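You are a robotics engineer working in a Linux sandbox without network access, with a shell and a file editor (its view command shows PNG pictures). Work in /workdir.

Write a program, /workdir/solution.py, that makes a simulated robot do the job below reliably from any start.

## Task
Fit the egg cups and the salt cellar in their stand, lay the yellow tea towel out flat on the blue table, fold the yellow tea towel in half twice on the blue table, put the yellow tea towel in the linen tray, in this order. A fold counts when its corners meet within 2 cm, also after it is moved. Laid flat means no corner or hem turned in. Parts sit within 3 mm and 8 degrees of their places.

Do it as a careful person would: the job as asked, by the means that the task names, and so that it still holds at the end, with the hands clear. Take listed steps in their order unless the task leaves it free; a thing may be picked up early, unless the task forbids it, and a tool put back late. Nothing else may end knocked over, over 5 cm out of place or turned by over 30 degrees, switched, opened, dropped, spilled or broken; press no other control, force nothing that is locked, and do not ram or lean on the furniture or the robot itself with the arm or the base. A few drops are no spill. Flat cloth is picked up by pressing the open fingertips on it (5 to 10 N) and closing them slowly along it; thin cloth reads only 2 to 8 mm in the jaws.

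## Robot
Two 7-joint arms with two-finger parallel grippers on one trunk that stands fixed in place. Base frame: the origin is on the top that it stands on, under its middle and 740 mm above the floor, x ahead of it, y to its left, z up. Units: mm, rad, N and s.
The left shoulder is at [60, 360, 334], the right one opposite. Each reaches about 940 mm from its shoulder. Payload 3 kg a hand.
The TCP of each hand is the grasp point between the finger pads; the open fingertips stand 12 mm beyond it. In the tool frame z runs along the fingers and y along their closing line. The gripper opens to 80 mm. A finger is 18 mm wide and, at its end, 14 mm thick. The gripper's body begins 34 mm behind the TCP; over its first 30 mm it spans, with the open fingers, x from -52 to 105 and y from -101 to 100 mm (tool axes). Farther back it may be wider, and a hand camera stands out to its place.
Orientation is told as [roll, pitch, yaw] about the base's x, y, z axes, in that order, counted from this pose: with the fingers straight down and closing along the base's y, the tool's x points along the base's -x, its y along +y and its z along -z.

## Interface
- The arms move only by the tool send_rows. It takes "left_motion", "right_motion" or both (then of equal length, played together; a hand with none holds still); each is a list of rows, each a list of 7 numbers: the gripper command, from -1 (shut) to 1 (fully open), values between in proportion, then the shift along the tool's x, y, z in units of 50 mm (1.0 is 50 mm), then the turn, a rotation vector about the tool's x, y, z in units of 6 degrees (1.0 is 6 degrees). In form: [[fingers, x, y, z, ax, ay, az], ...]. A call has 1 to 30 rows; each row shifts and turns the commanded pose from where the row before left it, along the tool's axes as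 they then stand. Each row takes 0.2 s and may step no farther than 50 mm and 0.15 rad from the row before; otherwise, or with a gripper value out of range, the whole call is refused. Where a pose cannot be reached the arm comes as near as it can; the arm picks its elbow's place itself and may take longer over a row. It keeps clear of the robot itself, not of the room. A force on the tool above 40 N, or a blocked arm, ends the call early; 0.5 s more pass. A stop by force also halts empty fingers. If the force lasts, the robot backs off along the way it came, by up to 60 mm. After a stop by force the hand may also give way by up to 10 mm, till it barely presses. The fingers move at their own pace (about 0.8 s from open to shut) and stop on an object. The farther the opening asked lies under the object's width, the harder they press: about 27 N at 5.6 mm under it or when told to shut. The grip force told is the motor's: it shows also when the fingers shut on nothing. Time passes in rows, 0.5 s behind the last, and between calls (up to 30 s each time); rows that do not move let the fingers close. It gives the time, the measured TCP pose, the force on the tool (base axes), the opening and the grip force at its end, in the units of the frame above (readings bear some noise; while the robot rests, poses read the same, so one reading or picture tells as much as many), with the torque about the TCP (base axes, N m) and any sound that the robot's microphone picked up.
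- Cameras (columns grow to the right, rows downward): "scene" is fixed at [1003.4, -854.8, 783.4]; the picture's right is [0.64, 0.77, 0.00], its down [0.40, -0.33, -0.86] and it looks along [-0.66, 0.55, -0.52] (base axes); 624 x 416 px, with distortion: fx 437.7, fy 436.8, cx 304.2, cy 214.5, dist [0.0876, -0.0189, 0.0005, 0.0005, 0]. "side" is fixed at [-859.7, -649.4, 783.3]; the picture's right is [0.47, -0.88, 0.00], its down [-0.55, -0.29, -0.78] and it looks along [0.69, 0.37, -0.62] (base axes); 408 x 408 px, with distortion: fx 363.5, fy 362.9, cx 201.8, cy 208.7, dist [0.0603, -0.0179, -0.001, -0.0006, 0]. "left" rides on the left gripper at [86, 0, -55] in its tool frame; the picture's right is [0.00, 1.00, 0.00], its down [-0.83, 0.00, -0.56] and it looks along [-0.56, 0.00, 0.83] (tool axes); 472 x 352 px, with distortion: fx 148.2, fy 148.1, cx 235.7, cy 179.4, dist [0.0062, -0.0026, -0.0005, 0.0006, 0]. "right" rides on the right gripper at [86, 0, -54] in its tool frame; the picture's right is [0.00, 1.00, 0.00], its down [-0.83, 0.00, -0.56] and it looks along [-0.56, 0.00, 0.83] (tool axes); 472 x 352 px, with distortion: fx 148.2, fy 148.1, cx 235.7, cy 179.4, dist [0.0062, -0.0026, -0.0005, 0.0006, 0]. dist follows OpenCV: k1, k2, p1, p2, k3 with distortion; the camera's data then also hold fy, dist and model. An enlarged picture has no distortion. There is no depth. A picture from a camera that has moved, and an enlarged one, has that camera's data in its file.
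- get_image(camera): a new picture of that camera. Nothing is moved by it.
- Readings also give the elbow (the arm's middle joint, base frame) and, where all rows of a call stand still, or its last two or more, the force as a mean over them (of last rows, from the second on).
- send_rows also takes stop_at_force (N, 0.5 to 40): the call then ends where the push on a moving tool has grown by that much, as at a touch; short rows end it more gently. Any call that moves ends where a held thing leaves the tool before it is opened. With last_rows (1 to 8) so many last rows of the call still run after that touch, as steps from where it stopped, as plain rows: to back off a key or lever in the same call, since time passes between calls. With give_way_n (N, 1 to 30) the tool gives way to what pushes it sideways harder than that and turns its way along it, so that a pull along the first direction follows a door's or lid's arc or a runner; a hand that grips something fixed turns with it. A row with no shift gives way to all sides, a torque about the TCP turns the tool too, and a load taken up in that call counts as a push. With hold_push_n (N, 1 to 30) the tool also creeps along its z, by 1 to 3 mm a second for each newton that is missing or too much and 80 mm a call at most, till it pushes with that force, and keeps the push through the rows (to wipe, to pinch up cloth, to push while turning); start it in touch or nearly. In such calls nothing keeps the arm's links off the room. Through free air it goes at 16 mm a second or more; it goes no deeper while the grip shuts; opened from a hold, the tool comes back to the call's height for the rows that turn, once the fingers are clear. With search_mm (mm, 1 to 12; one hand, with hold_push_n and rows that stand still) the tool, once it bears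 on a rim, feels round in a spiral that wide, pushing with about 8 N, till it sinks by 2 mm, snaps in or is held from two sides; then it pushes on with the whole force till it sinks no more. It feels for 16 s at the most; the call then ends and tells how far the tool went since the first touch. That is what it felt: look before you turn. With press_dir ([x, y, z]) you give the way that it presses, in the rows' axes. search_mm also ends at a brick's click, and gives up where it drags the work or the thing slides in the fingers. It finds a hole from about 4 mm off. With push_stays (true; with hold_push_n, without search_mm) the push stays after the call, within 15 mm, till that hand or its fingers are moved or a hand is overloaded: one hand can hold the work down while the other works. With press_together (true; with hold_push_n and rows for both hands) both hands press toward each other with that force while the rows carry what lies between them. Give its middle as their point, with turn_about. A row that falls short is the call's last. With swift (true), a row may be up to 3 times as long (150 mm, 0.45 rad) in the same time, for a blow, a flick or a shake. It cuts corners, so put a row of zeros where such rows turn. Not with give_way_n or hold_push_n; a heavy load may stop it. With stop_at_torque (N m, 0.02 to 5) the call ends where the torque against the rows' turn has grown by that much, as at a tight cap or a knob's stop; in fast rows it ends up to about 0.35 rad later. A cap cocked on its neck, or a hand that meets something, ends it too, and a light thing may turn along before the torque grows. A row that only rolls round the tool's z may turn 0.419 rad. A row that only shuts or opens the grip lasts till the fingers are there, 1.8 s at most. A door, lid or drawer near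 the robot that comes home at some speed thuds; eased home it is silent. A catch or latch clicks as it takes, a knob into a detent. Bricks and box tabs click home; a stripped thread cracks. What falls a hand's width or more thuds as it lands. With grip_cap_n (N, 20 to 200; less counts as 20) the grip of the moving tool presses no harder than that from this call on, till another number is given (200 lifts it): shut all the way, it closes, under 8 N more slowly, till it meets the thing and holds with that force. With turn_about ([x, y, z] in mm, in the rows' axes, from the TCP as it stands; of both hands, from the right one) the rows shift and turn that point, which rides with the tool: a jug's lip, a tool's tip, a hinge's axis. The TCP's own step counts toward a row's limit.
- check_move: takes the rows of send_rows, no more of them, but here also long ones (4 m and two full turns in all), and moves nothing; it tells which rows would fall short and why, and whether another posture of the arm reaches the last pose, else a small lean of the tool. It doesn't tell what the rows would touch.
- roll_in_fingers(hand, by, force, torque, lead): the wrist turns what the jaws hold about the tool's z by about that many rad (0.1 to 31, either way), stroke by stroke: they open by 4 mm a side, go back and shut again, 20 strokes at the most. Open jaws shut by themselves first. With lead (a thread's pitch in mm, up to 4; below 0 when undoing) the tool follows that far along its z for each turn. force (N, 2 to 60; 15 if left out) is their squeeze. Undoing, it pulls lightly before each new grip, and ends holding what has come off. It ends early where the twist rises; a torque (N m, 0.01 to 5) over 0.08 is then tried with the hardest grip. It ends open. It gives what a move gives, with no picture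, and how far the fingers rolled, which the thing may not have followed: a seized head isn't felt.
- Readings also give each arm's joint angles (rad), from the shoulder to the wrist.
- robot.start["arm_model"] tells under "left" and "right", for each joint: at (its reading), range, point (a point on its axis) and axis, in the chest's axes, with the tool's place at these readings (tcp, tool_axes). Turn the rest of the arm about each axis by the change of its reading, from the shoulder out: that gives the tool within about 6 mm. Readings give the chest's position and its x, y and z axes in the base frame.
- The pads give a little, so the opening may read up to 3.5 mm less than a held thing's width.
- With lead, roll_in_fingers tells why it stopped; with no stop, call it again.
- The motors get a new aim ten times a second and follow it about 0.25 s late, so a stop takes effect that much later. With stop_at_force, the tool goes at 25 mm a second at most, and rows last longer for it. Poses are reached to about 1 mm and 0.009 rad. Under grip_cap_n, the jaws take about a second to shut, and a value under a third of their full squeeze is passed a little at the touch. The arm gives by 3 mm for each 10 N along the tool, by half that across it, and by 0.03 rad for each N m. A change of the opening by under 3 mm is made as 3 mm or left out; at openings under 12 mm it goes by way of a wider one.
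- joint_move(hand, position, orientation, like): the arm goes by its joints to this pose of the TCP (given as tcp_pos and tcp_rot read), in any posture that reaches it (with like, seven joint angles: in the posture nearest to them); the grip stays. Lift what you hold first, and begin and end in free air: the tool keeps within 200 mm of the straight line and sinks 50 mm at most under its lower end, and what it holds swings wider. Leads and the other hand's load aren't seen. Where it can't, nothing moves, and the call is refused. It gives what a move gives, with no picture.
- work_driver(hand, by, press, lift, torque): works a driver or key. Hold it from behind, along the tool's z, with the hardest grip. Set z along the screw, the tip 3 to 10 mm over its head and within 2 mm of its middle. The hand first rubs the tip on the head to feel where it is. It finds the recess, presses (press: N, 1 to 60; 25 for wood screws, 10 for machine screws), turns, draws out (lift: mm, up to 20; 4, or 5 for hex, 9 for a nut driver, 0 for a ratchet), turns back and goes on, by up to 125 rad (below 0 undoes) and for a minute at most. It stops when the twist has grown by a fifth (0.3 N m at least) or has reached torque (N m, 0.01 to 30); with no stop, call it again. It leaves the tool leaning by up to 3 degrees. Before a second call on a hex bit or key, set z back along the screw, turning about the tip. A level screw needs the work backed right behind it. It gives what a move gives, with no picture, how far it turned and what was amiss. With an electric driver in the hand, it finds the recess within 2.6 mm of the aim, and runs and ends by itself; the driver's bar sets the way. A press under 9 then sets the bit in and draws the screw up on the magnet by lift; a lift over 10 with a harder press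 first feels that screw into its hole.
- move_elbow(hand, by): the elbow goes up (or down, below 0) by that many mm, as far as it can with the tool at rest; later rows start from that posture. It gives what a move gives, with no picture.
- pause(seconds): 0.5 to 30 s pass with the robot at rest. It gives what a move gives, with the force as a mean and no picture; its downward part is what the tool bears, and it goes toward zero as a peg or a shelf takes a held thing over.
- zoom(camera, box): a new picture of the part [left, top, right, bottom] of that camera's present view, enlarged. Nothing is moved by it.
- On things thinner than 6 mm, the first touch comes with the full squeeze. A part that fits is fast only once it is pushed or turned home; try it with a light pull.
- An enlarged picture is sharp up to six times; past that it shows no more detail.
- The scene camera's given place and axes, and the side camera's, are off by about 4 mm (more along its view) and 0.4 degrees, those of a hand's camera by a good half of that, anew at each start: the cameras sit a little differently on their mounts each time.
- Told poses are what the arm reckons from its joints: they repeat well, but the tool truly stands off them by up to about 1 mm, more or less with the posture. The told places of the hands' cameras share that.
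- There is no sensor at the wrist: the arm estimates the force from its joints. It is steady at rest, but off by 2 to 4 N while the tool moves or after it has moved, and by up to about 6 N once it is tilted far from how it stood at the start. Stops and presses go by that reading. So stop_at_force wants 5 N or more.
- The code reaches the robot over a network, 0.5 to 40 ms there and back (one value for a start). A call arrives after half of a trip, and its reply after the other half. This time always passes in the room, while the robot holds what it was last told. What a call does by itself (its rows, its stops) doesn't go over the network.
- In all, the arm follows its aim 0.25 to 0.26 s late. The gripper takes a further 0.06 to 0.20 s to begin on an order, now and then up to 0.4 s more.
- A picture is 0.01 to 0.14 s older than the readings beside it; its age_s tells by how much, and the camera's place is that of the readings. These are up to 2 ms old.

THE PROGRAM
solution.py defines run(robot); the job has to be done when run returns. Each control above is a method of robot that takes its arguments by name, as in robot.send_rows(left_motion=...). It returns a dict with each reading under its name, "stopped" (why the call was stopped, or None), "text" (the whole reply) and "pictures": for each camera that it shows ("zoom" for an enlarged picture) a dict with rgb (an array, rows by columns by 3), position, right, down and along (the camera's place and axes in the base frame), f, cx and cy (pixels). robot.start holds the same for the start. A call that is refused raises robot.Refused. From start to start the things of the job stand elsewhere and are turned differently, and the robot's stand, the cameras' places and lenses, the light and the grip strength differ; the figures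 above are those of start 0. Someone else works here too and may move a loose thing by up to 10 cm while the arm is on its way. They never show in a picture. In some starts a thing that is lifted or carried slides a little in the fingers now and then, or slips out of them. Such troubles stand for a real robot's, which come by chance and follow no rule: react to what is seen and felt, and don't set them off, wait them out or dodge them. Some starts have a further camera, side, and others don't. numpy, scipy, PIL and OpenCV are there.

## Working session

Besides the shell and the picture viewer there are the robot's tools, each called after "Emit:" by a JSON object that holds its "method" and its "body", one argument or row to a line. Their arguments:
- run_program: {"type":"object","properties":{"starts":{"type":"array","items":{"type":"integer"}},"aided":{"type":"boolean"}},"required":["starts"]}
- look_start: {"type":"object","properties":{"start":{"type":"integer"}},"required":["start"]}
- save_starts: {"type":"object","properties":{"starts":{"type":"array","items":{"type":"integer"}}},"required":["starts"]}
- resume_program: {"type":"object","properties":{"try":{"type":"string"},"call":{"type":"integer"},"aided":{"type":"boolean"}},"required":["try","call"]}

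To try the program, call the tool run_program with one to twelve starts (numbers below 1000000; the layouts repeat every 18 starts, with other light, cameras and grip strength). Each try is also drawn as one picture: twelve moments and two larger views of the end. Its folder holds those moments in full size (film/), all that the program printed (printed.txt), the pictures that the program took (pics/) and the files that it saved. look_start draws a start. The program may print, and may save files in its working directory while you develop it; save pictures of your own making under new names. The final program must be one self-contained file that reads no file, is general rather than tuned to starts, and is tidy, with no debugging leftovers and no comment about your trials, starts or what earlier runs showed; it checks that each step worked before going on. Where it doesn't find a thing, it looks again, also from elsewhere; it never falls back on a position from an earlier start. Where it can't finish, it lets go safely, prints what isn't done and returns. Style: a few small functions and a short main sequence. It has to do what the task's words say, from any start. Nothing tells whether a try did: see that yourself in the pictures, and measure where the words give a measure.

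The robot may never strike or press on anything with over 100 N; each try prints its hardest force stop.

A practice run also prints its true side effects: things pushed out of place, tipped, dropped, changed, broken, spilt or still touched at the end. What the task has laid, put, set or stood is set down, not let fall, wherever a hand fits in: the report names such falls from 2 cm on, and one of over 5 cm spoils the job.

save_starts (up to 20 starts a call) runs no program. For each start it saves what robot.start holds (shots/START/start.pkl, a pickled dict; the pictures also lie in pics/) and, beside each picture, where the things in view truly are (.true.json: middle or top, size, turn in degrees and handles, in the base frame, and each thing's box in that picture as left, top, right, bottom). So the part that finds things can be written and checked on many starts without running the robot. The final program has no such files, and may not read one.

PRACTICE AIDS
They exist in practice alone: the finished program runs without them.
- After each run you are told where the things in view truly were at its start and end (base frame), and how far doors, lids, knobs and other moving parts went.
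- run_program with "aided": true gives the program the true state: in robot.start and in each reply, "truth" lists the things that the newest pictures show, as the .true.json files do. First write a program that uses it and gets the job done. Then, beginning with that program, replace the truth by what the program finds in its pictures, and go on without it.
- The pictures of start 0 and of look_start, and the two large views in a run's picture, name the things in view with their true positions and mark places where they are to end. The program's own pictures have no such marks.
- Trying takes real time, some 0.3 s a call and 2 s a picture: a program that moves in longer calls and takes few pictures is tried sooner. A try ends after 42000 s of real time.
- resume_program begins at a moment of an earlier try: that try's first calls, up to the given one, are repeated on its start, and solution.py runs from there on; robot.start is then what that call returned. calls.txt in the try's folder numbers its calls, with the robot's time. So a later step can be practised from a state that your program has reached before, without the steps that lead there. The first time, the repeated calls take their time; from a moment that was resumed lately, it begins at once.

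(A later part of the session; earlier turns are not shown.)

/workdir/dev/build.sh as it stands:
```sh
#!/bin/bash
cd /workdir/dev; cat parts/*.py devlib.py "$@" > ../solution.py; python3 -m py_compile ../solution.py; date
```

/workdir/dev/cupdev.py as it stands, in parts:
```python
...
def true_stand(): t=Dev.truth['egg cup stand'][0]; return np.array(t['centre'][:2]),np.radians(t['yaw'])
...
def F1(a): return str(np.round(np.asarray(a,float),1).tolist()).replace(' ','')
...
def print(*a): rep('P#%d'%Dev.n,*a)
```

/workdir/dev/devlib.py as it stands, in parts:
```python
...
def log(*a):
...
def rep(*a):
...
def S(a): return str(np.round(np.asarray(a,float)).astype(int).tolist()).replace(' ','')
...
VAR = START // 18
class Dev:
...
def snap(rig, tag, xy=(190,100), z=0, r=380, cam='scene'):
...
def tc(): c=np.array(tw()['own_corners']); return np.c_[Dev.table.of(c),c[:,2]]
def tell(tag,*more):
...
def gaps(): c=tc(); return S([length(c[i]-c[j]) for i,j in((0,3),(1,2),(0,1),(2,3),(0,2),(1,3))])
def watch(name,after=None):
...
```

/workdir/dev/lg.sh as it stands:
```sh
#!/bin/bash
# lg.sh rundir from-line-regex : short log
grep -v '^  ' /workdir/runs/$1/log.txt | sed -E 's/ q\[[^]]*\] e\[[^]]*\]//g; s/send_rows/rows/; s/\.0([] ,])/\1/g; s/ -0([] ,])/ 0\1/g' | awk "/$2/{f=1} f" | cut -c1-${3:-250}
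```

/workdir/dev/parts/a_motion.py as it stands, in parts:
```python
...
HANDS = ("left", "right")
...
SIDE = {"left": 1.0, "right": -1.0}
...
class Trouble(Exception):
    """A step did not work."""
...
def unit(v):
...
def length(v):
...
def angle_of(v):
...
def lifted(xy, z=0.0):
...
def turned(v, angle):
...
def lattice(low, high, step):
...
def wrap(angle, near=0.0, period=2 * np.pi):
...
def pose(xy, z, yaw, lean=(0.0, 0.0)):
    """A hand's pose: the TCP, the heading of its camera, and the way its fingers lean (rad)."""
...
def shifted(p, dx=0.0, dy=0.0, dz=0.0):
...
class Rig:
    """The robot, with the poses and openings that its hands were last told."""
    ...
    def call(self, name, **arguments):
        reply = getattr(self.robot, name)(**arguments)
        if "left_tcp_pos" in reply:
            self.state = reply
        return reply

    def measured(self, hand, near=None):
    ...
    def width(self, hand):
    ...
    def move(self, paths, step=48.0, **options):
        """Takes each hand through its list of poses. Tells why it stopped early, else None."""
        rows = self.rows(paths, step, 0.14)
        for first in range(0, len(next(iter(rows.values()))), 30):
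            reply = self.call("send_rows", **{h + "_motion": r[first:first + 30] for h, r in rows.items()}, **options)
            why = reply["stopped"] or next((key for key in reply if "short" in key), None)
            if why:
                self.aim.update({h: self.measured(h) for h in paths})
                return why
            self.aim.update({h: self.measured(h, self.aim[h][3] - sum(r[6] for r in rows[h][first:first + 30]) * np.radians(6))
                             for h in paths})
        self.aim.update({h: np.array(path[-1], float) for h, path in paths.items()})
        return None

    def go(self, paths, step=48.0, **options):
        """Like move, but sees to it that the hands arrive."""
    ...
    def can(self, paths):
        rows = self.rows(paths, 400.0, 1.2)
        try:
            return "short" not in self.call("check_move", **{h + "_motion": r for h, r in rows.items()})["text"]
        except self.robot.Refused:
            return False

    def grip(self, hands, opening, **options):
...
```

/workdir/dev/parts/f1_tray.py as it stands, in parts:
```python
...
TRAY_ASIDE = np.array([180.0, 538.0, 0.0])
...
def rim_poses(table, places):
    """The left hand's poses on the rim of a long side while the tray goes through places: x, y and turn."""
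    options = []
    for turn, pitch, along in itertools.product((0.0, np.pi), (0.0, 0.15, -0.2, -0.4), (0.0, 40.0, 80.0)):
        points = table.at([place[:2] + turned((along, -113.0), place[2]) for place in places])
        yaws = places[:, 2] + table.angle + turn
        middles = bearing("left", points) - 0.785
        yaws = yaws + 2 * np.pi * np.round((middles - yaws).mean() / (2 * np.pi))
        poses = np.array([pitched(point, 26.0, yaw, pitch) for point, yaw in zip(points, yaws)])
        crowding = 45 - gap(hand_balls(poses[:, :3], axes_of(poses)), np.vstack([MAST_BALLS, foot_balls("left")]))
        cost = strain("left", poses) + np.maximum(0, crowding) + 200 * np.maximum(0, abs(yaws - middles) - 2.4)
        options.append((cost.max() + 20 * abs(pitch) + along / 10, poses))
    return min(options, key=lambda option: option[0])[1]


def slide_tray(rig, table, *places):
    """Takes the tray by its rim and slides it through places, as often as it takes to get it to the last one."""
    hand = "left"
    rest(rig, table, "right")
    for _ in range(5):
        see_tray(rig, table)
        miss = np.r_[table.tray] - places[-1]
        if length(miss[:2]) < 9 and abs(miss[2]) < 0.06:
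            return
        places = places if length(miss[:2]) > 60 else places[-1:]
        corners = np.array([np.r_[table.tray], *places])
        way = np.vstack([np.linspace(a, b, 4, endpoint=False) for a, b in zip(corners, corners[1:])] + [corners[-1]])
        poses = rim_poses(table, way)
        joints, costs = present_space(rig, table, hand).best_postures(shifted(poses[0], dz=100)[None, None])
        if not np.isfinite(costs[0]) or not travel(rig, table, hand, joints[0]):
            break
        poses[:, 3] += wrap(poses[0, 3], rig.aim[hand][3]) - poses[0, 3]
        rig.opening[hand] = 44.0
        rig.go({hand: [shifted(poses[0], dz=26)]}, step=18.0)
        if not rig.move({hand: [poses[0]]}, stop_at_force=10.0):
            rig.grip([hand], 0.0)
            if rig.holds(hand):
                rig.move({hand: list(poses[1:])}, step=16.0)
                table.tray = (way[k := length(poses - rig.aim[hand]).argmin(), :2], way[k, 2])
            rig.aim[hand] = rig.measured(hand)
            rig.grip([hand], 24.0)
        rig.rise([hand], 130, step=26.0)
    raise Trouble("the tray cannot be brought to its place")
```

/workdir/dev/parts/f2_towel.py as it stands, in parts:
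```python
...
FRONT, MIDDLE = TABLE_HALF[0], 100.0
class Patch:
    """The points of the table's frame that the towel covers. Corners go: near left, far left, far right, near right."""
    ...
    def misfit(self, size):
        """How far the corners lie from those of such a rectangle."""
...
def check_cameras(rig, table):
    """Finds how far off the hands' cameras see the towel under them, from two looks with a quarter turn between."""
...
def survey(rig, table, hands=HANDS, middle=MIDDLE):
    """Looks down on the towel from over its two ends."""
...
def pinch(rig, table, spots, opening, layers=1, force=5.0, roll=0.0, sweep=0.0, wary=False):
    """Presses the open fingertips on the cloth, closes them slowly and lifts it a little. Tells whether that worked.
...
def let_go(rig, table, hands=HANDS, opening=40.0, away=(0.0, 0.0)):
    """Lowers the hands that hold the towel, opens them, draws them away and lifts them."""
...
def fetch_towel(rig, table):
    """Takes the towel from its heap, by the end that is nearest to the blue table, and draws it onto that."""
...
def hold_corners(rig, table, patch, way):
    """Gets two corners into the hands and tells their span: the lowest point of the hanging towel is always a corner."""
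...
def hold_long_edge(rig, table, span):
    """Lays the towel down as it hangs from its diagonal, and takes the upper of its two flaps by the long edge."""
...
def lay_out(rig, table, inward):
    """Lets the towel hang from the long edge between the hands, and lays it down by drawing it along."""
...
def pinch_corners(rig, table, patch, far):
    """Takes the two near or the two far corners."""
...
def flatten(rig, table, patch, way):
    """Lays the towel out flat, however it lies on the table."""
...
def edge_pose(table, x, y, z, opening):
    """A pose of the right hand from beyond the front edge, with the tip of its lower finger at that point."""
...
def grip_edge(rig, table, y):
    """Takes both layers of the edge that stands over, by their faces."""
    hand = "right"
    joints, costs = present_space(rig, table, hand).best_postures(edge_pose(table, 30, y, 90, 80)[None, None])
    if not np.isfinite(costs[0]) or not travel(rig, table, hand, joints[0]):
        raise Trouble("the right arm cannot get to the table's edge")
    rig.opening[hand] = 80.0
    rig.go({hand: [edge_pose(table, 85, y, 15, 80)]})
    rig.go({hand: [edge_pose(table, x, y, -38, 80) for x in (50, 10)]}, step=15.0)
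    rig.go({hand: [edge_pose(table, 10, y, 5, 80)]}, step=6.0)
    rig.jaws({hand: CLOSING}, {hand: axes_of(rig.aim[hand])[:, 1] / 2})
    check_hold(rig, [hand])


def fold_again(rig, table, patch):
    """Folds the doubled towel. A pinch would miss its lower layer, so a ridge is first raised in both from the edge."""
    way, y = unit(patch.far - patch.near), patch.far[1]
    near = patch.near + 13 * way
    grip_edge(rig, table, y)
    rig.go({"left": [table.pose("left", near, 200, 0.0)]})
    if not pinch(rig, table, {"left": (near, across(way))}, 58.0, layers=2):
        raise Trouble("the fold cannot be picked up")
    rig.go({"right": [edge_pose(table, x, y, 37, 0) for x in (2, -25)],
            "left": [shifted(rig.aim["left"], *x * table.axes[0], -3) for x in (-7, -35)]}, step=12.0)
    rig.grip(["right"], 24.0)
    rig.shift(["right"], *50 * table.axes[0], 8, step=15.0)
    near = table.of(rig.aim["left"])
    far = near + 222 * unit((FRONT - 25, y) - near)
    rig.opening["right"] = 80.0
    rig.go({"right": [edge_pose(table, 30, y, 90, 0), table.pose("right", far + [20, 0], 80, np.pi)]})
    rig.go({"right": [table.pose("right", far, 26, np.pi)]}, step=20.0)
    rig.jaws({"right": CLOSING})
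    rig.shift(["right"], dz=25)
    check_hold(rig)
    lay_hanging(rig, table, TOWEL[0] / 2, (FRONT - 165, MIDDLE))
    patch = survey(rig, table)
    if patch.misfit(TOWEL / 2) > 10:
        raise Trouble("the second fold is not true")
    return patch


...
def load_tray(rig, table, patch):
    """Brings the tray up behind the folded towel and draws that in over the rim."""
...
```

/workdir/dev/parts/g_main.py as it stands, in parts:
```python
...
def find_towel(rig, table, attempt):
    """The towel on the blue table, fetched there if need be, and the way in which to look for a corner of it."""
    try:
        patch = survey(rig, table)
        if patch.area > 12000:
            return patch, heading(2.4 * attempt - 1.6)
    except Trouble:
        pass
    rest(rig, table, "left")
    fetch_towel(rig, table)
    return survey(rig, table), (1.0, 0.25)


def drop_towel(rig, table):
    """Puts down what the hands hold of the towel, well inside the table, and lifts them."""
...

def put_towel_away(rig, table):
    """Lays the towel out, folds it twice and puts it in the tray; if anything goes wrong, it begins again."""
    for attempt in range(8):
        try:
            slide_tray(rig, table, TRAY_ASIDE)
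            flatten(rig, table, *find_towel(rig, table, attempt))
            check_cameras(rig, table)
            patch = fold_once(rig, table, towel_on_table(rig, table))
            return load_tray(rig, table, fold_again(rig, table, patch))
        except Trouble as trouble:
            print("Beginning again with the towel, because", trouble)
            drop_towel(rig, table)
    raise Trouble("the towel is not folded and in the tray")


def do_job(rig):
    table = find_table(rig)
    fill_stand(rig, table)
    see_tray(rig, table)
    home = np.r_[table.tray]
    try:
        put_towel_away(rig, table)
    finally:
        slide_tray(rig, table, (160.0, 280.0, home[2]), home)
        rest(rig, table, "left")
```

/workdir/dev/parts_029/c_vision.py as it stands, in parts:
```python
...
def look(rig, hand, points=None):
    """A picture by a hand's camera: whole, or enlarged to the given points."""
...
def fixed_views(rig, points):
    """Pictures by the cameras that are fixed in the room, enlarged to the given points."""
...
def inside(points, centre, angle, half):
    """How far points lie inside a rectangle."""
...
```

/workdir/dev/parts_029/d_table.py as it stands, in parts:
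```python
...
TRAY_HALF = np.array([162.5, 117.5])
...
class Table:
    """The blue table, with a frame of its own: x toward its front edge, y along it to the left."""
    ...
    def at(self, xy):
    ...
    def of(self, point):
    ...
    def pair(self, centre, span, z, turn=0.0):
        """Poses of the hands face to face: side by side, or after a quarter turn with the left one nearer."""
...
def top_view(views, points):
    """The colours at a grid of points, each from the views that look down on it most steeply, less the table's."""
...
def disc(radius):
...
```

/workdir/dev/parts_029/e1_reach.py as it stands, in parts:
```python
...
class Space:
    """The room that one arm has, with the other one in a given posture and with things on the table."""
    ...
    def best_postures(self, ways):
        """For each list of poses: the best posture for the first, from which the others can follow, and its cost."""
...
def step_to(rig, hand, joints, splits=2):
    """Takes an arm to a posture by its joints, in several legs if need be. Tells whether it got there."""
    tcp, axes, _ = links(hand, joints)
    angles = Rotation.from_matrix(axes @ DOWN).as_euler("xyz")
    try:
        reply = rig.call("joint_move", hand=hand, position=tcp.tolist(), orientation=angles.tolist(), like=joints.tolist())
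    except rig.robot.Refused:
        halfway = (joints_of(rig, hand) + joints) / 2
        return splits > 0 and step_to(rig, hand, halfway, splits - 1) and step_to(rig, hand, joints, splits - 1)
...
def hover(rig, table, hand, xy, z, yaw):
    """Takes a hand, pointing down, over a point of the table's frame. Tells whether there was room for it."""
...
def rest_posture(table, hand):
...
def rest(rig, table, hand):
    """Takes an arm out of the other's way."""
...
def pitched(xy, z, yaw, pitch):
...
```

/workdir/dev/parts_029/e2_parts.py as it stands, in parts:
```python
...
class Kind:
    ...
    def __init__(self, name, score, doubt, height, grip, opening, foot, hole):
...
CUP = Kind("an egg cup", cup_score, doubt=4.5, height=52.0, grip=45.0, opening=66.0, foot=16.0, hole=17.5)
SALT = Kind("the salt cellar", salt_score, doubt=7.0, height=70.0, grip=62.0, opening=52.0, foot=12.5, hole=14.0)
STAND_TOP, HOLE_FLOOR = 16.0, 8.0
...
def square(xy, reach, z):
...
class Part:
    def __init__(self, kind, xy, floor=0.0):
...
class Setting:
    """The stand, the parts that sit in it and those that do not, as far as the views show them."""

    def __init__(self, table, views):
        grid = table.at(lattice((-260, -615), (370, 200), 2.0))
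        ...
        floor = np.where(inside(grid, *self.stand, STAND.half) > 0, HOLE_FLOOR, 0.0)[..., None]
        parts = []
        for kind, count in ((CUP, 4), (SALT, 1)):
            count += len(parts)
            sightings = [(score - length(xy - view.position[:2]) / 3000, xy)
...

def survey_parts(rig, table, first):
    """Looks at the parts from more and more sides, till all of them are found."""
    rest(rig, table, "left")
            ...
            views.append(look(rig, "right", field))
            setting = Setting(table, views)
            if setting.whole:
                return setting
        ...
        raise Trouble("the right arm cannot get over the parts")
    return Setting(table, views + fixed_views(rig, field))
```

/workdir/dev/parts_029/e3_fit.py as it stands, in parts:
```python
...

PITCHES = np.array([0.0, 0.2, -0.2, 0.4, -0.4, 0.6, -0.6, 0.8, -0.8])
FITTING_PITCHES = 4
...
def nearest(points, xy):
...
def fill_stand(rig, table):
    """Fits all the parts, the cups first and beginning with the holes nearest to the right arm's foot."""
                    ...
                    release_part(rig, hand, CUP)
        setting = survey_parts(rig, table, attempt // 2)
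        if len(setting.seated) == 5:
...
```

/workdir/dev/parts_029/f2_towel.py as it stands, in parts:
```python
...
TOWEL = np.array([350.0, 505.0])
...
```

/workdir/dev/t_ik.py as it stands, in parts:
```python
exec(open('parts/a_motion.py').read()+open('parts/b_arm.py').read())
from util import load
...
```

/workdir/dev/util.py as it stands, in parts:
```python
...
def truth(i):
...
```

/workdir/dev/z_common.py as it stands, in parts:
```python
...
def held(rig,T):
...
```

```bash
cd /workdir/dev; ls ../runs | tr '\n' ' ' | cut -c1-1800; echo; ./lg.sh 029_start112 '#80' 170 | sed -n 1,22p; ./lg.sh 029_start108 '#5 ' 170 | sed -n 1,14p;  ./lg.sh 029_start108 '#70' 170 | sed -n 1,32p
```

```text
002_start2 003_start2 004_start11 004_start16 004_start4 004_start6 005_start2 005_start20 005_start38 005_start56 006_start2 006_start20 006_start38 006_start56 007_start2 007_start20 007_start38 007_start56 008_start2 009_start2 009_start20 009_start38 009_start56 010_start2 011_start2 011_start20 011_start38 011_start56 012_start2 013_start2 014_start2 014_start20 014_start38 014_start56 015_start12 015_start2 015_start20 015_start30 015_start38 015_start48 015_start56 015_start66 016_start2 016_start20 016_start48 016_start66 017_start48 018_start48 019_start48 020_start48 021_start48 022_start48 023_start48 024_start102 024_start12 024_start2 024_start20 024_start30 024_start38 024_start48 024_start56 024_start66 024_start74 024_start84 024_start92 025_start56 026_start0 026_start12 026_start13 026_start14 026_start2 026_start3 027_start12 028_start0 028_start1 028_start13 028_start2 028_start3 028_start9 029_start108 029_start109 029_start110 029_start111 029_start112 029_start113 029_start114 029_start115 029_start116 029_start117 030_start115 031_start115 032_start115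 033_start115 034_start115 035_start2 035_start7 036_start115 037_start115 038_start115 039_start115 040_start115 041_start115 042_start115 043_start115 044_start115 045_start113 

#80 joint_mov t 93.5 r [131 -186.6 125.1 -29.9 10.1 -5.7] F[-1,0,0] w55.7/0.1 
>> take_part
>> look_closely
#82 s23_look_closely_r
close [-1.4,0.3] [0.6,-0.4]
#83 rows t 94.8 r [138.7 -191.1 88.8 -30 9.9 -5.5] F[-2,1,1] w65.5/0 
#84 rows t 97.1 r [146.3 -195 44.5 -30 9.8 -5.6] F[-2,0,-1] w65.5/0.1 
#85 rows t 98.5 r [146.3 -195.1 44.5 -30 9.8 -5.6] F[-2,0,-1] w0.0/32.5 
#86 rows t 99.9 r [131.5 -186.3 125.1 -29.9 10.1 -5.8] F[-2,1,1] w0.0/31.8 
REP P#86 Looking again, because the part is not in the fingers
>> survey_parts
>> travel
#87 joint_mov t 104.2 r [149.3 -190.7 380 -164.8 -0.1 0.2] F[-1,1,1] w0.0/31.8 
#88 s24_survey_parts_r
REP survey #88 t104 True stand [-1,-1] seated 3 loose c1 s2
>> ease_stand
eased 0.0
>> move_part
>> choose_reaches
options [('r', np.float64(0.2), 13, 4, True), ('r', np.float64(0.2), 14, 5, True), ('r', np.float64(0.4), 19, 7, True), ('r', np.float64(0.0), 30, 1, True), ('l', np.floa
>> travel
#89 joint_mov t 111.3 r [92.3 -116.3 124.7 345 11.2 -2.9] F[-1,1,1] w0.0/31.7 
#5 joint_mov t 23.7 l [313.5 -358.8 108.9 -179.8 -0.1 0] F[0,0,1] w79.9/0 
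>> refit_stand
#7 s02_refit_stand_l
refit [1.5,0.7] -0.3
#8 rows t 25.2 l [314.5 -359.7 31.5 -179.8 0.2 0] F[0,1,1] w0.0/32.6 
#9 rows t 27.3 l [314.6 -359.1 28.1 -179.8 0.2 0] F[-1,1,2] w0.0/32.2 stopped in row 6 (left hand): the force on the tool changed by as much as was asked; the c
#10 rows t 28.2 l [314.5 -359 28.2 -180 0.2 0] F[0,0,-1] w0.0/0 stopped in row 3 (left hand): the force on the tool passed its limit at 40 N (the readings
REP !40 N  #10 ease_stand
#11 rows t 28.9 l [314.7 -359 28.5 -180 0.2 0] F[0,0,-1] w0.0/0.1 
#12 rows t 30.4 l [314.6 -358.7 138.8 -179.8 0.2 0] F[-1,0,1] w0.0/0 
#13 rows t 32.1 l [314.7 -359.4 138.2 -179.8 0.2 0] F[-2,1,0] w66.2/0.1 
>> refit_stand
#14 s03_refit_stand_l
refit [1.6,0.7] -0.1
#70 joint_mov t 111.5 l [246 -381.8 142.3 -121.6 -5.6 -16.8] F[-1,0,-1] w43.9/41.8 
#71 joint_mov t 112.5 l [259 -368.5 150.9 -115 -2.9 -16.2] F[0,0,0] w43.9/42.1 
#72 joint_mov t 113.4 l [253.8 -392.1 141.3 -109.9 -4.4 -19.1] F[0,0,1] w43.9/42.2 
#73 joint_mov t 114.1 l [251.2 -404.3 137.3 -107.4 -5.1 -20.7] F[-1,0,-2] w43.9/41.9 
#74 joint_mov t 115.1 l [278.4 -372.8 146.3 -101.7 -3.3 -17.9] F[-1,1,0] w43.9/41.5 
#75 joint_mov t 115.8 l [263.9 -394.8 138.7 -103.5 -4.6 -19.9] F[1,2,1] w43.9/41.6 
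#76 joint_mov t 116.6 l [255.9 -405.3 134.6 -104.3 -5.6 -21] F[1,0,0] w43.9/42 
NO WAY
>> travel
#77 joint_mov t 118.6 l [253.4 -295.4 192.6 -150.9 -2.1 -6.6] F[-1,-2,-1] w43.9/42.5 
#78 joint_mov t 120.6 l [172.1 -198.8 125.2 -195.1 -22.1 6.1] F[0,-2,0] w43.6/41.6 
>> set_down
#80 rows t 124.1 l [139.9 -188.9 58.1 -195 -22 5.7] F[-1,0,0] w43.6/41.6 
#81 rows t 126 l [140.6 -189.2 45.6 -195 -22 5.7] F[-2,0,1] w43.6/41.9 stopped in row 5 (left hand): the force on the tool changed by as much as was asked; the c
#82 rows t 126.9 l [140.5 -189.1 45.6 -195 -22 5.7] F[-2,0,1] w55.8/0 
#83 rows t 128.2 l [172.5 -196.7 125.1 -195 -22 5.7] F[-1,0,1] w55.8/0.1 
REP set_down #83 l [140,-189]
REP P#83 Looking again, because the arm cannot bring an egg cup to its place
>> survey_parts
>> travel
#84 joint_mov t 130.9 l [130.8 379.4 399.4 -89.9 -0.2 -0.1] F[0,1,-1] w55.8/0.1 
>> travel
#85 joint_mov t 138.7 r [103 -210.1 380 -75.2 0.1 -0.2] F[0,1,1] w79.9/0.1 
#86 s08_survey_parts_r
>> travel
#87 joint_mov t 142.7 r [368 -260.6 380.2 240 -0.1 0.1] F[-2,1,0] w79.9/0.1 
#88 s09_survey_parts_r
>> travel
#89 joint_mov t 149.2 r [72.4 -317.6 306 286.5 21.7 5.9] F[0,0,0] w79.9/0 
#90 joint_mov t 151 r [-30.2 -468.1 327.2 334.3 3.4 7.6] F[1,2,0] w79.9/0.1 
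#91 joint_mov t 152.3 r [-125.7 -475.4 380.1 345.2 0 0.1] F[0,1,-1] w79.9/0 
#92 s10_survey_parts_r
```

```bash
cd /workdir/dev; cat sub.py; python3 - <<'E'
import re
def sub(f,a,b):
    s=open(f).read(); assert s.count(a)==1,(f,a,s.count(a)); open(f,'w').write(s.replace(a,b))
sub('parts/e3_fit.py','0.8, -0.8])','0.8, -0.8, -1.0])')
sub('parts/e2_parts.py','def __init__(self, table, views):','def __init__(self, table, views, salt_seated):')
sub('parts/e2_parts.py','''        parts = []
        for kind, count in ((CUP, 4), (SALT, 1)):
''','''        parts = [Part(SALT, self.stand[0], HOLE_FLOOR)] if salt_seated else []
        for kind, count in ((CUP, 4), (SALT, 1 - salt_seated)):
''')
sub('parts/e2_parts.py','''def survey_parts(rig, table, first):
    """Looks at the parts from more and more sides, till all of them are found."""''','''def survey_parts(rig, table, first, salt_seated=False):
    """Looks at the parts from more and more sides, till all are found. Only a close look tells if the salt sits well."""''')
sub('parts/e2_parts.py','setting = Setting(table, views)\n','setting = Setting(table, views, salt_seated)\n')
sub('parts/e2_parts.py','views + fixed_views(rig, field))','views + fixed_views(rig, field), salt_seated)')
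sub('parts/e3_fit.py','setting = survey_parts(rig, table, attempt // 2)','setting = survey_parts(rig, table, attempt // 2, any(p.kind is SALT for p in setting.seated))')
E
cat > clothdev.py <<'E'
def true_tray(T):
    t=Dev.truth['linen tray inside'][0]; return np.r_[T.of(t['top']),wrap(np.radians(t['yaw'])-T.angle+np.pi/2,T.tray[1] if T.tray else 0,np.pi)]
def sizes(p): c=p.corners; return S([length(c[i]-c[i-1]) for i in range(4)])
def w_survey(p,rig,T,hands=HANDS,*a,**k):
    c=tc()
    if len(hands)==2: tell('sv','A%.2f'%(p.area/TOWEL.prod()),sizes(p),'mis%d'%p.misfit(TOWEL) if p.area>.8*TOWEL.prod() else '','tip%d'%length(p.tips-p.corners).max(),'err',S([length(c[:,:2]-x).min() for x in p.corners]))
watch('survey',w_survey)
watch('pinch',lambda r,rig,T,spots,*a,**k: rep('pinch',Dev.tag,*[h[0]+str(rig.width(h)) for h in spots]))
watch('stretch',lambda r,*a: rep('span',int(r)))
watch('pinch_tip',lambda r,rig,T,h,p,tip,*a: log('tip',S(tip),'err',int(length(tc()[:,:2]-tip).min())))
watch('see_tray',lambda r,rig,T: log('tray',S(np.r_[T.tray]*[1,1,57.3]),'err',F1((np.r_[T.tray]-true_tray(T))*[1,1,57.3])))
watch('slide_tray',lambda r,rig,T,*a: rep('tray #%d'%Dev.n,S(true_tray(T)*[1,1,57.3])))
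watch('check_cameras',lambda r,rig,T: rep('cam',*[F1(rig.camera_error[h]) for h in HANDS]))
def w_pm(rig,T,p):
    c=tc()[:,:2]; m=[(c[i]+c[i-1])/2 for i in range(4)]; rep('mid err',F1(nearest(np.array(m),p.near)-p.near),F1(nearest(np.array(m),p.far)-p.far)); return _pm(rig,T,p)
_pm=pinch_middle; pinch_middle=w_pm
def close_ups(rig,T,tag):
    old=Dev.tag; Dev.tag=tag; c=tc()
    for h in HANDS: look(rig,h,square(T.at(c[np.argmax(c[:,1]*SIDE[h]),:2]),45,8))
    Dev.tag=old
_fo=fold_once
def fold_once(rig,T,p):
    try: return _fo(rig,T,p)
    finally: rep('FOLD1',gaps()); log(S(tc()))
_fa=fold_again
def fold_again(rig,T,p):
    try: return _fa(rig,T,p)
    finally: rep('FOLD2',gaps(),S(tc()-tc().mean(0)))
def w_lh(rig,T,drop,end):
    if drop<200: snap(rig,'ruck',(260,28),0,220)
    return _lh(rig,T,drop,end)
_lh=lay_hanging; lay_hanging=w_lh
watch('load_tray',lambda r,rig,T,p: (snap(rig,'loaded',T.tray[0],0,220),tell('LOADED',gaps())))
for n in 'fetch_towel hold_corners hold_long_edge lay_out pinch_corners pinch_middle pinch_fold lay_hanging grip_edge fold_once fold_again drop_towel'.split(): watch(n)
watch('flatten',lambda r,rig,*a: snap(rig,'flat'))
_ft=find_table
def find_table(rig): Dev.table=_ft(rig); return Dev.table
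E
cat > m1.py <<'E'
def see_tray(rig,T): hover(rig,T,'left',np.maximum(T.tray[0],(120,0)),350,-np.pi/2)
def P(c,s):
    g=lattice((-160,-330),(374,560),2.); return Patch(g,inside(g,np.array(c),0,np.array(s)/2)>0,np.zeros(g.shape[:2]+(3,)))
@guarded
def run(robot):
    global towel_on_table
    rig=Rig(robot); T=find_table(rig); T.stand=true_stand(); home=np.r_[T.tray]; rep(S(home*[1,1,57.3])); rest(rig,T,'left')
    slide_tray(rig,T,TRAY_ASIDE); towel_on_table=lambda *a: P((190,100),(350,505)); p=survey(rig,T)
    if VAR:
        rest(rig,T,'left'); fetch_towel(rig,T); survey(rig,T); hold_long_edge(rig,T,hold_corners(rig,T,p,(1,.25))); lay_out(rig,T,True); survey(rig,T)
        pinch_corners(rig,T,p,True); lay_out(rig,T,False); pinch_corners(rig,T,survey(rig,T),False); lay_out(rig,T,True); survey(rig,T)
    check_cameras(rig,T)
    towel_on_table=lambda *a: P((263,28),(222,350)); p=fold_once(rig,T,p)
    towel_on_table=lambda *a: P((283,100),(175,252)); p=fold_again(rig,T,p)
    load_tray(rig,T,p); slide_tray(rig,T,(160.,280.,home[2]),home); rest(rig,T,'left')
E
./build.sh cupdev.py clothdev.py m1.py; for s in 20 0 21; do echo "--- $s"; python3 mock.py $s 3 2>&1 | cut -c1-200 | awk '!/CLOSE|UNREACH/ || !seen[$1 $2]++' | head -30; done
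```

```text
def sub(f,*pairs):
    s=open(f).read()
    for a,b in pairs:
        assert a in s,(f,a)
        s=s.replace(a,b)
    open(f,'w').write(s)
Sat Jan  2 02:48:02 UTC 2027
--- 20
pinch pinch_fold l2.5 r2.5
LOADED #207 0.25 top 76 [232,112,210,273] [232,210,112,273,286,138]
tray #217 [152,471,1]
UNREACHABLE 157 grip_edge right [441.0 24.0] [52.0 1.6 -0.8 -0.0]
UNREACHABLE 158 grip_edge right [434.0 24.0] [41.5 1.6 -0.8 -0.0]
CLOSE 161 fold_again 6 225
CLOSE 162 fold_again 9 222
CLOSE 171 fold_again 8 166
CLOSE 172 fold_again -12 166
CLOSE 173 fold_again -4 166
CLOSE 175 lay_hanging 3 201
CLOSE 176 lay_hanging 6 206
t 286.3
--- 0
pinch pinch_fold l2.5 r2.5
LOADED #95 0.25 top 72 [252,123,78,172] [252,78,123,172,178,149]
tray #106 [44,366,-6]
t 127.5
--- 21
pinch pinch_fold l2.5 r2.5
LOADED #202 0.22 top 67 [245,106,120,150] [245,120,106,150,195,140]
tray #214 [49,377,-6]
CLOSE 28 fetch_towel 80 7
CLOSE 29 fetch_towel 6 -25
CLOSE 30 fetch_towel 18 -28
CLOSE 31 fetch_towel 2 -23
CLOSE 32 fetch_towel -21 -24
CLOSE 33  7 -42
t 291.6
```

```bash
cd /workdir/dev; grep -E '^#(15[4-9]|16[0-9]|17[0-6]) ' /tmp/mock_start20/log.txt | sed -E 's/ F\[[^]]*\] w[^ ]*//g; s/send_rows//; s/\.0([] ,])/\1/g' | cut -c1-220; cat > t18.py <<'E'
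exec(open('ld.py').read())
for name,T in (('A',Table((210,-100),0)),('B',Table((290,134),-np.pi/4)),('C',Table((290,205),-np.pi/4))):
    S=Space(T,'right',rest_posture(T,'left'))
    for y in (10,28,45):
        print(name,y,[int(min(999,S.best_postures(edge_pose(T,x,y,z,80)[None,None])[1][0])) for x,z in ((30,90),(85,15),(75,15),(65,15),(55,15),(50,-38),(40,-38),(10,-38),(10,5))])
E
python3 t18.py
```

```text
#154  t 198.4 l [134 189 36 -90 -0 0] q[np.float64(0.79),np.float64(0.3),np.float64(-0.01),np.float64(2.7),np.float64(0.02),np.float64(0.14),np.float64(-0.81)] e[182,238,611] r [134 -133 36 90 0 -0] q[np.float64(0.51),np
#155  t 199.3 l [134 189 130 -90 -0 0] q[np.float64(0.73),np.float64(-0.03),np.float64(0.04),np.float64(2.74),np.float64(0.0),np.float64(0.43),np.float64(-0.8)] e[113,308,652] r [134 -133 130 90 0 -9.2] q[np.float64(0.34
#156  t 200.6 l [190 253 300 -90 -0 0] q[np.float64(0.63),np.float64(-0.41),np.float64(-0.07),np.float64(2.58),np.float64(-0.03),np.float64(0.97),np.float64(-0.98)] e[22,395,657] r [190 -177 300 90 0 -0] q[np.float64(0.3
#157 joint_mov t 200.6 r [385.7 28 127.1 90 -45.8 -0] q[0.38,0.94,0,1.16,0.27,1.79,-1.23] e[342,-246,454] 
#158  t 201.5 r [440.7 28 52.1 90 -45.8 -0] q[np.float64(0.36),np.float64(1.14),np.float64(0.02),np.float64(0.89),np.float64(0.25),np.float64(1.86),np.float64(-1.22)] e[361,-245,390] 
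#159  t 203.6 r [365.7 28 -0.9 90 -45.8 -0] q[np.float64(0.42),np.float64(1.11),np.float64(-0.03),np.float64(1.2),np.float64(0.31),np.float64(1.6),np.float64(-1.29)] e[352,-231,401] 
#160  t 205.7 r [365.7 28 42.1 90 -45.8 -0] q[np.float64(0.44),np.float64(1.02),np.float64(-0.06),np.float64(1.25),np.float64(0.32),np.float64(1.64),np.float64(-1.29)] e[344,-231,430] 
#161  t 208 r [393.6 28 13.4 90 -45.8 -0] q[np.float64(0.43),np.float64(1.2),np.float64(-0.09),np.float64(0.99),np.float64(0.35),np.float64(1.72),np.float64(-1.29)] e[357,-230,373] 
#162  t 210.9 l [167 28 200 -0 -0 0] q[np.float64(0.95),np.float64(0.16),np.float64(-0.01),np.float64(2.24),np.float64(0.0),np.float64(0.75),np.float64(0.95)] e[137,253,633] 
#163  t 212 l [167 28 101.9 -0 -0 0] q[np.float64(0.95),np.float64(0.36),np.float64(-0.0),np.float64(2.26),np.float64(0.0),np.float64(0.52),np.float64(0.95)] e[171,207,600] 
#164  t 213.1 l [167 28 41.9 -0 -0 0] q[np.float64(0.94),np.float64(0.51),np.float64(-0.0),np.float64(2.23),np.float64(0.0),np.float64(0.4),np.float64(0.95)] e[193,177,570] 
#165  t 214.6 l [167 28 16.9 -0 -0 0] q[np.float64(0.94),np.float64(0.57),np.float64(-0.0),np.float64(2.21),np.float64(0.0),np.float64(0.36),np.float64(0.95)] e[201,165,555] 
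#166  t 218.7 l [167 28 16.9 -0 -0 0] q[np.float64(0.94),np.float64(0.57),np.float64(-0.0),np.float64(2.21),np.float64(0.0),np.float64(0.36),np.float64(0.95)] e[201,165,555] 
#167  t 219.8 l [167 28 56.9 -0 -0 0] q[np.float64(0.94),np.float64(0.47),np.float64(-0.0),np.float64(2.24),np.float64(0.0),np.float64(0.43),np.float64(0.95)] e[187,184,578] 
#168  t 221.5 l [132 28 53.9 -0 -0 0] q[np.float64(1.02),np.float64(0.44),np.float64(-0.02),np.float64(2.31),np.float64(0.02),np.float64(0.39),np.float64(0.99)] e[172,182,584] r [358.6 28 45.4 90 -45.8 -0] q[np.float64(0
#169  t 222.2 r [358.6 28 45.4 90 -45.8 -0] q[np.float64(0.44),np.float64(0.99),np.float64(-0.05),np.float64(1.3),np.float64(0.32),np.float64(1.62),np.float64(-1.29)] e[341,-232,440] 
#170  t 223.5 r [408.6 28 53.4 90 -45.8 -0] q[np.float64(0.39),np.float64(1.19),np.float64(-0.02),np.float64(0.9),np.float64(0.29),np.float64(1.81),np.float64(-1.25)] e[361,-240,376] 
#171  t 226.8 r [374 28 80 180 0 -0] q[np.float64(0.34),np.float64(0.54),np.float64(0.16),np.float64(2.04),np.float64(-0.15),np.float64(0.58),np.float64(-2.55)] e[274,-272,564] 
#172  t 227.9 r [354 28 26 180 0 -0] q[np.float64(0.36),np.float64(0.62),np.float64(0.14),np.float64(2.07),np.float64(-0.18),np.float64(0.45),np.float64(-2.51)] e[291,-261,542] 
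#173  t 230.2 r [354 28 26 180 0 -0] q[np.float64(0.36),np.float64(0.62),np.float64(0.14),np.float64(2.07),np.float64(-0.18),np.float64(0.45),np.float64(-2.51)] e[291,-261,542] 
#174  t 230.9 r [354 28 51 180 0 -0] q[np.float64(0.36),np.float64(0.57),np.float64(0.14),np.float64(2.09),np.float64(-0.16),np.float64(0.5),np.float64(-2.52)] e[279,-265,557] 
#175 s06_ruck_s
#176  t 232.2 l [131 28 220 -0 4.6 0] q[np.float64(1.12),np.float64(0.06),np.float64(-0.1),np.float64(2.33),np.float64(-0.09),np.float64(0.72),np.float64(1.09)] e[111,274,645] r [355 28 220 180 -4.6 -0] q[np.float64(0.34
A 10 [0, 999, 14, 14, 14, 422, 422, 422, 48]
A 28 [0, 999, 999, 14, 14, 422, 422, 422, 48]
A 45 [0, 999, 999, 999, 14, 422, 422, 422, 48]
B 10 [1, 15, 15, 15, 15, 423, 423, 423, 49]
B 28 [1, 15, 15, 15, 15, 423, 423, 423, 49]
B 45 [1, 15, 15, 15, 15, 423, 423, 423, 49]
C 10 [1, 15, 15, 15, 15, 423, 423, 423, 49]
C 28 [1, 15, 15, 15, 15, 423, 423, 423, 49]
C 45 [1, 15, 15, 15, 15, 423, 423, 423, 49]
```

```bash
cd /workdir/dev; python3 - <<'E'
from sub import sub
sub('parts/a_motion.py',('''        reply = getattr(self.robot, name)(**arguments)
''','''        try:
            reply = getattr(self.robot, name)(**arguments)
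        except self.robot.Refused as refusal:
            raise Trouble(f"{name} was refused: {refusal}") from refusal
'''),('''        except self.robot.Refused:
            return False''','''        except Trouble:
            return False'''))
sub('parts/e1_reach.py',('except rig.robot.Refused:','except Trouble:'))
sub('parts/f1_tray.py',('pitched(point, 26.0, yaw, pitch)','pitched(point, 29.0, yaw, pitch)'),('rig.opening[hand] = 44.0','rig.opening[hand] = 32.0'),('dz=26)]}, step=18.0','dz=23)]}, step=18.0'),('rig.grip([hand], 24.0)','rig.grip([hand], 20.0)'))
sub('parts/f2_towel.py',('edge_pose(table, 85, y, 15, 80)','edge_pose(table, 62, y, 15, 80)'),
('''    rig.go({"right": [edge_pose(table, x, y, 37, 0) for x in (2, -25)],
            "left": [shifted(rig.aim["left"], *x * table.axes[0], -3) for x in (-7, -35)]}, step=12.0)
''','''    held = rig.aim["left"]
    rig.go({"right": [edge_pose(table, x, y, 37, 0) for x in (2, -25)],
            "left": [pitched(held[:2] + x * table.axes[0], held[2] - 3, held[3], 0.08) for x in (-7, -35)]}, step=12.0)
'''),
('''    far = near + 222 * unit((FRONT - 25, y) - near)
    rig.opening["right"] = 80.0
    rig.go({"right": [edge_pose(table, 30, y, 90, 0), table.pose("right", far + [20, 0], 80, np.pi)]})
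    rig.go({"right": [table.pose("right", far, 26, np.pi)]}, step=20.0)
''','''    way = unit((FRONT - 25, y) - near)
    ridge = table.pair(near + 111 * way, 222, 26, angle_of(way) + np.pi / 2)["right"]
    rig.opening["right"] = 80.0
    rig.go({"right": [edge_pose(table, 30, y, 90, 0), shifted(ridge, *20 * table.axes[0], 54)]})
    rig.go({"right": [ridge]}, step=20.0)
'''))
open('parts/f2_towel.py','a').write('''

def towel_in_tray(rig, table):
    """The points in and round the tray where the towel's yellow shows."""
    view = see_tray(rig, table)
    grid = table.tray[0] + turned(lattice(-TRAY_HALF - 60, TRAY_HALF + 60, 2.0), table.tray[1])
    colour, seen = top_view([view], lifted(table.at(grid), 14.0))
    yellow = cv2.morphologyEx((seen & (colour[..., 1] > 0.6) & (colour[..., 2] > 0.5)).astype(np.uint8), cv2.MORPH_OPEN, disc(2))
    return grid[yellow > 0]


def check_tray(rig, table):
    depths = inside(towel_in_tray(rig, table), *table.tray, TRAY_HALF)
    if (depths > 0).sum() < 1500 or (depths < 4).sum() > 60:
        raise Trouble("the towel does not lie within the tray")


def empty_tray(rig, table):
    """Draws the towel out of the tray, if it is there, and leaves it on the table."""
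    for _ in range(3):
        points = towel_in_tray(rig, table)
        points = points[inside(points, *table.tray, TRAY_HALF) > 35]
        if len(points) < 100:
            return
        point = nearest(points, points.mean(0))
        rig.go({"left": [table.pose("left", point, 170, -np.pi / 2)]})
        if pinch(rig, table, {"left": (point, np.array([1.0, 0.0]))}, 50.0, layers=6, wary=True):
            rig.go({"left": [table.pose("left", xy, z, -np.pi / 2, True) for xy, z in ((point, 480), ((290, -60), 480), ((290, -60), 130))]})
        let_go(rig, table, ["left"])
''')
s=open('parts/g_main.py').read(); i=s.index('def put_towel_away')
s=s[:i]+'''def put_towel_away(rig, table):
    """Lays the towel out, folds it twice and puts it in the tray; if anything goes wrong, it begins again."""
    for attempt in range(ROUNDS):
        try:
            if attempt:
                empty_tray(rig, table)
            slide_tray(rig, table, TRAY_ASIDE)
            flatten(rig, table, *find_towel(rig, table, attempt))
            check_cameras(rig, table)
            patch = fold_once(rig, table, towel_on_table(rig, table))
            load_tray(rig, table, fold_again(rig, table, patch))
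            return check_tray(rig, table)
        except Trouble as trouble:
            print("Beginning again with the towel, because", trouble)
            drop_towel(rig, table)
    raise Trouble("the towel is not folded and in the tray")


def run(robot):
    rig = Rig(robot)
    table = find_table(rig)
    try:
        fill_stand(rig, table)
        see_tray(rig, table)
        home = np.r_[table.tray]
        try:
            put_towel_away(rig, table)
        finally:
            slide_tray(rig, table, (160.0, 280.0, home[2]), home)
        check_tray(rig, table)
    except Trouble as trouble:
        print("The job is not done:", trouble)
        drop_towel(rig, table)
'''
s=s.replace('''the job

''','''the job

ROUNDS = 8


''',1)
open('parts/g_main.py','w').write(s)
E
cat > e30.py <<'E'
ROUNDS=2
watch('towel_in_tray',lambda r,rig,T: rep('intray',len(r),int((inside(r,*T.tray,TRAY_HALF)<4).sum()) if len(r) else 0))
watch('empty_tray')
_run=run
@guarded
def run(robot):
    _run(robot); rig=Rig(robot); snap(rig,'end',Dev.table.tray[0],0,220); tell('END',gaps(),'t',int(Dev.time))
_dc=Rig.call
def dc(self,name,**k):
    r=_dc(self,name,**k); Dev.time=r.get('t',getattr(Dev,'time',0)); return r
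Rig.call=dc
E
./build.sh cupdev.py clothdev.py m1.py; for s in 2 0 3; do echo "--- $s"; python3 mock.py $s 2 2>&1 | cut -c1-200 | awk '!/CLOSE|UNREACH/ || !seen[$1 $2]++' | head -30; done; sed -i "s/^    load_tray(rig,T,p); /    load_tray(rig,T,p); empty_tray(rig,T); /" m1.py
```

```text
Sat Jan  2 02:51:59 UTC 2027
--- 2
LOADED #87 0.25 top 76 [232,112,210,273] [232,210,112,273,286,138]
tray #99 [152,471,1]
CLOSE 55 lay_hanging 4 201
CLOSE 56 lay_hanging 9 206
t 125.1
--- 0
LOADED #95 0.25 top 72 [252,123,78,172] [252,78,123,172,178,149]
tray #106 [44,366,-6]
t 127.3
--- 3
LOADED #90 0.22 top 67 [245,106,120,150] [245,120,106,150,195,140]
tray #102 [49,377,-6]
t 126.7
```

```bash
cd /workdir/dev; python3 - <<'E'
from sub import sub
sub('parts/f2_towel.py',('''    view = see_tray(rig, table)
    grid = table.tray[0]''','''    rest(rig, table, "right")
    view = see_tray(rig, table)
    grid = table.tray[0]'''))
sub('clothdev.py',('''    for h in HANDS: look(rig,h,square(T.at(c[np.argmax(c[:,1]*SIDE[h]),:2]),45,8))
''','''    m=c.mean(0)[:2]; h=min(HANDS,key=lambda h: length(T.of(rig.aim[h])-m))
    if rig.aim[h][2]>200: look(rig,h,square(T.at(m),50,8))
'''),("S(tc()-tc().mean(0)))","S(tc()-tc().mean(0))); close_ups(rig,T,'corner')"))
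sub('e30.py',("watch('empty_tray')","watch('empty_tray'); watch('check_tray',lambda r,rig,T: (close_ups(rig,T,'corner'),rep('CHECK',gaps())))"))
E
./build.sh cupdev.py clothdev.py m1.py; python3 mock.py 2 4 2>&1 | cut -c1-200 | awk '!/CLOSE|UNREACH/ || !seen[$1 $2]++' | head -30;  ./build.sh cupdev.py clothdev.py e30.py
```

```text
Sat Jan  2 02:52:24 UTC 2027
sv #78 0.25 top 76 [232,112,210,273] A0.25 [248,174,248,174]  tip0 err [920,965,738,677]
pinch pinch_fold l2.5 r2.5
LOADED #88 0.25 top 76 [232,112,210,273] [232,210,112,273,286,138]
EXC #90 AttributeError("'NoneType' object has no attribute 'sample'") ['empty_tray', 'towel_in_tray', 'top_view']
Traceback (most recent call last):
  File "solution.py", line 1733, in run
    try: f(robot)
         ~^^^^^^^
  File "solution.py", line 1826, in run
    load_tray(rig,T,p); empty_tray(rig,T); slide_tray(rig,T,(160.,280.,home[2]),home); rest(rig,T,'left')
                        ~~~~~~~~~~^^^^^^^
  File "solution.py", line 1612, in empty_tray
    points = towel_in_tray(rig, table)
  File "solution.py", line 1598, in towel_in_tray
    colour, seen = top_view([view], lifted(table.at(grid), 14.0))
                   ~~~~~~~~^^^^^^^^^^^^^^^^^^^^^^^^^^^^^^^^^^^^^^
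  File "solution.py", line 543, in top_view
    colour, seen = view.sample(points)
                   ^^^^^^^^^^^
AttributeError: 'NoneType' object has no attribute 'sample'

REP EXC #90 AttributeError("'NoneType' object has no attribute 'sample'") ['empty_tray', 'towel_in_tray', 'top_view']
REAL 2
CLOSE 55 lay_hanging 4 201
CLOSE 56 lay_hanging 9 206
t 114.7
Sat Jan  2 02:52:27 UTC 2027
```

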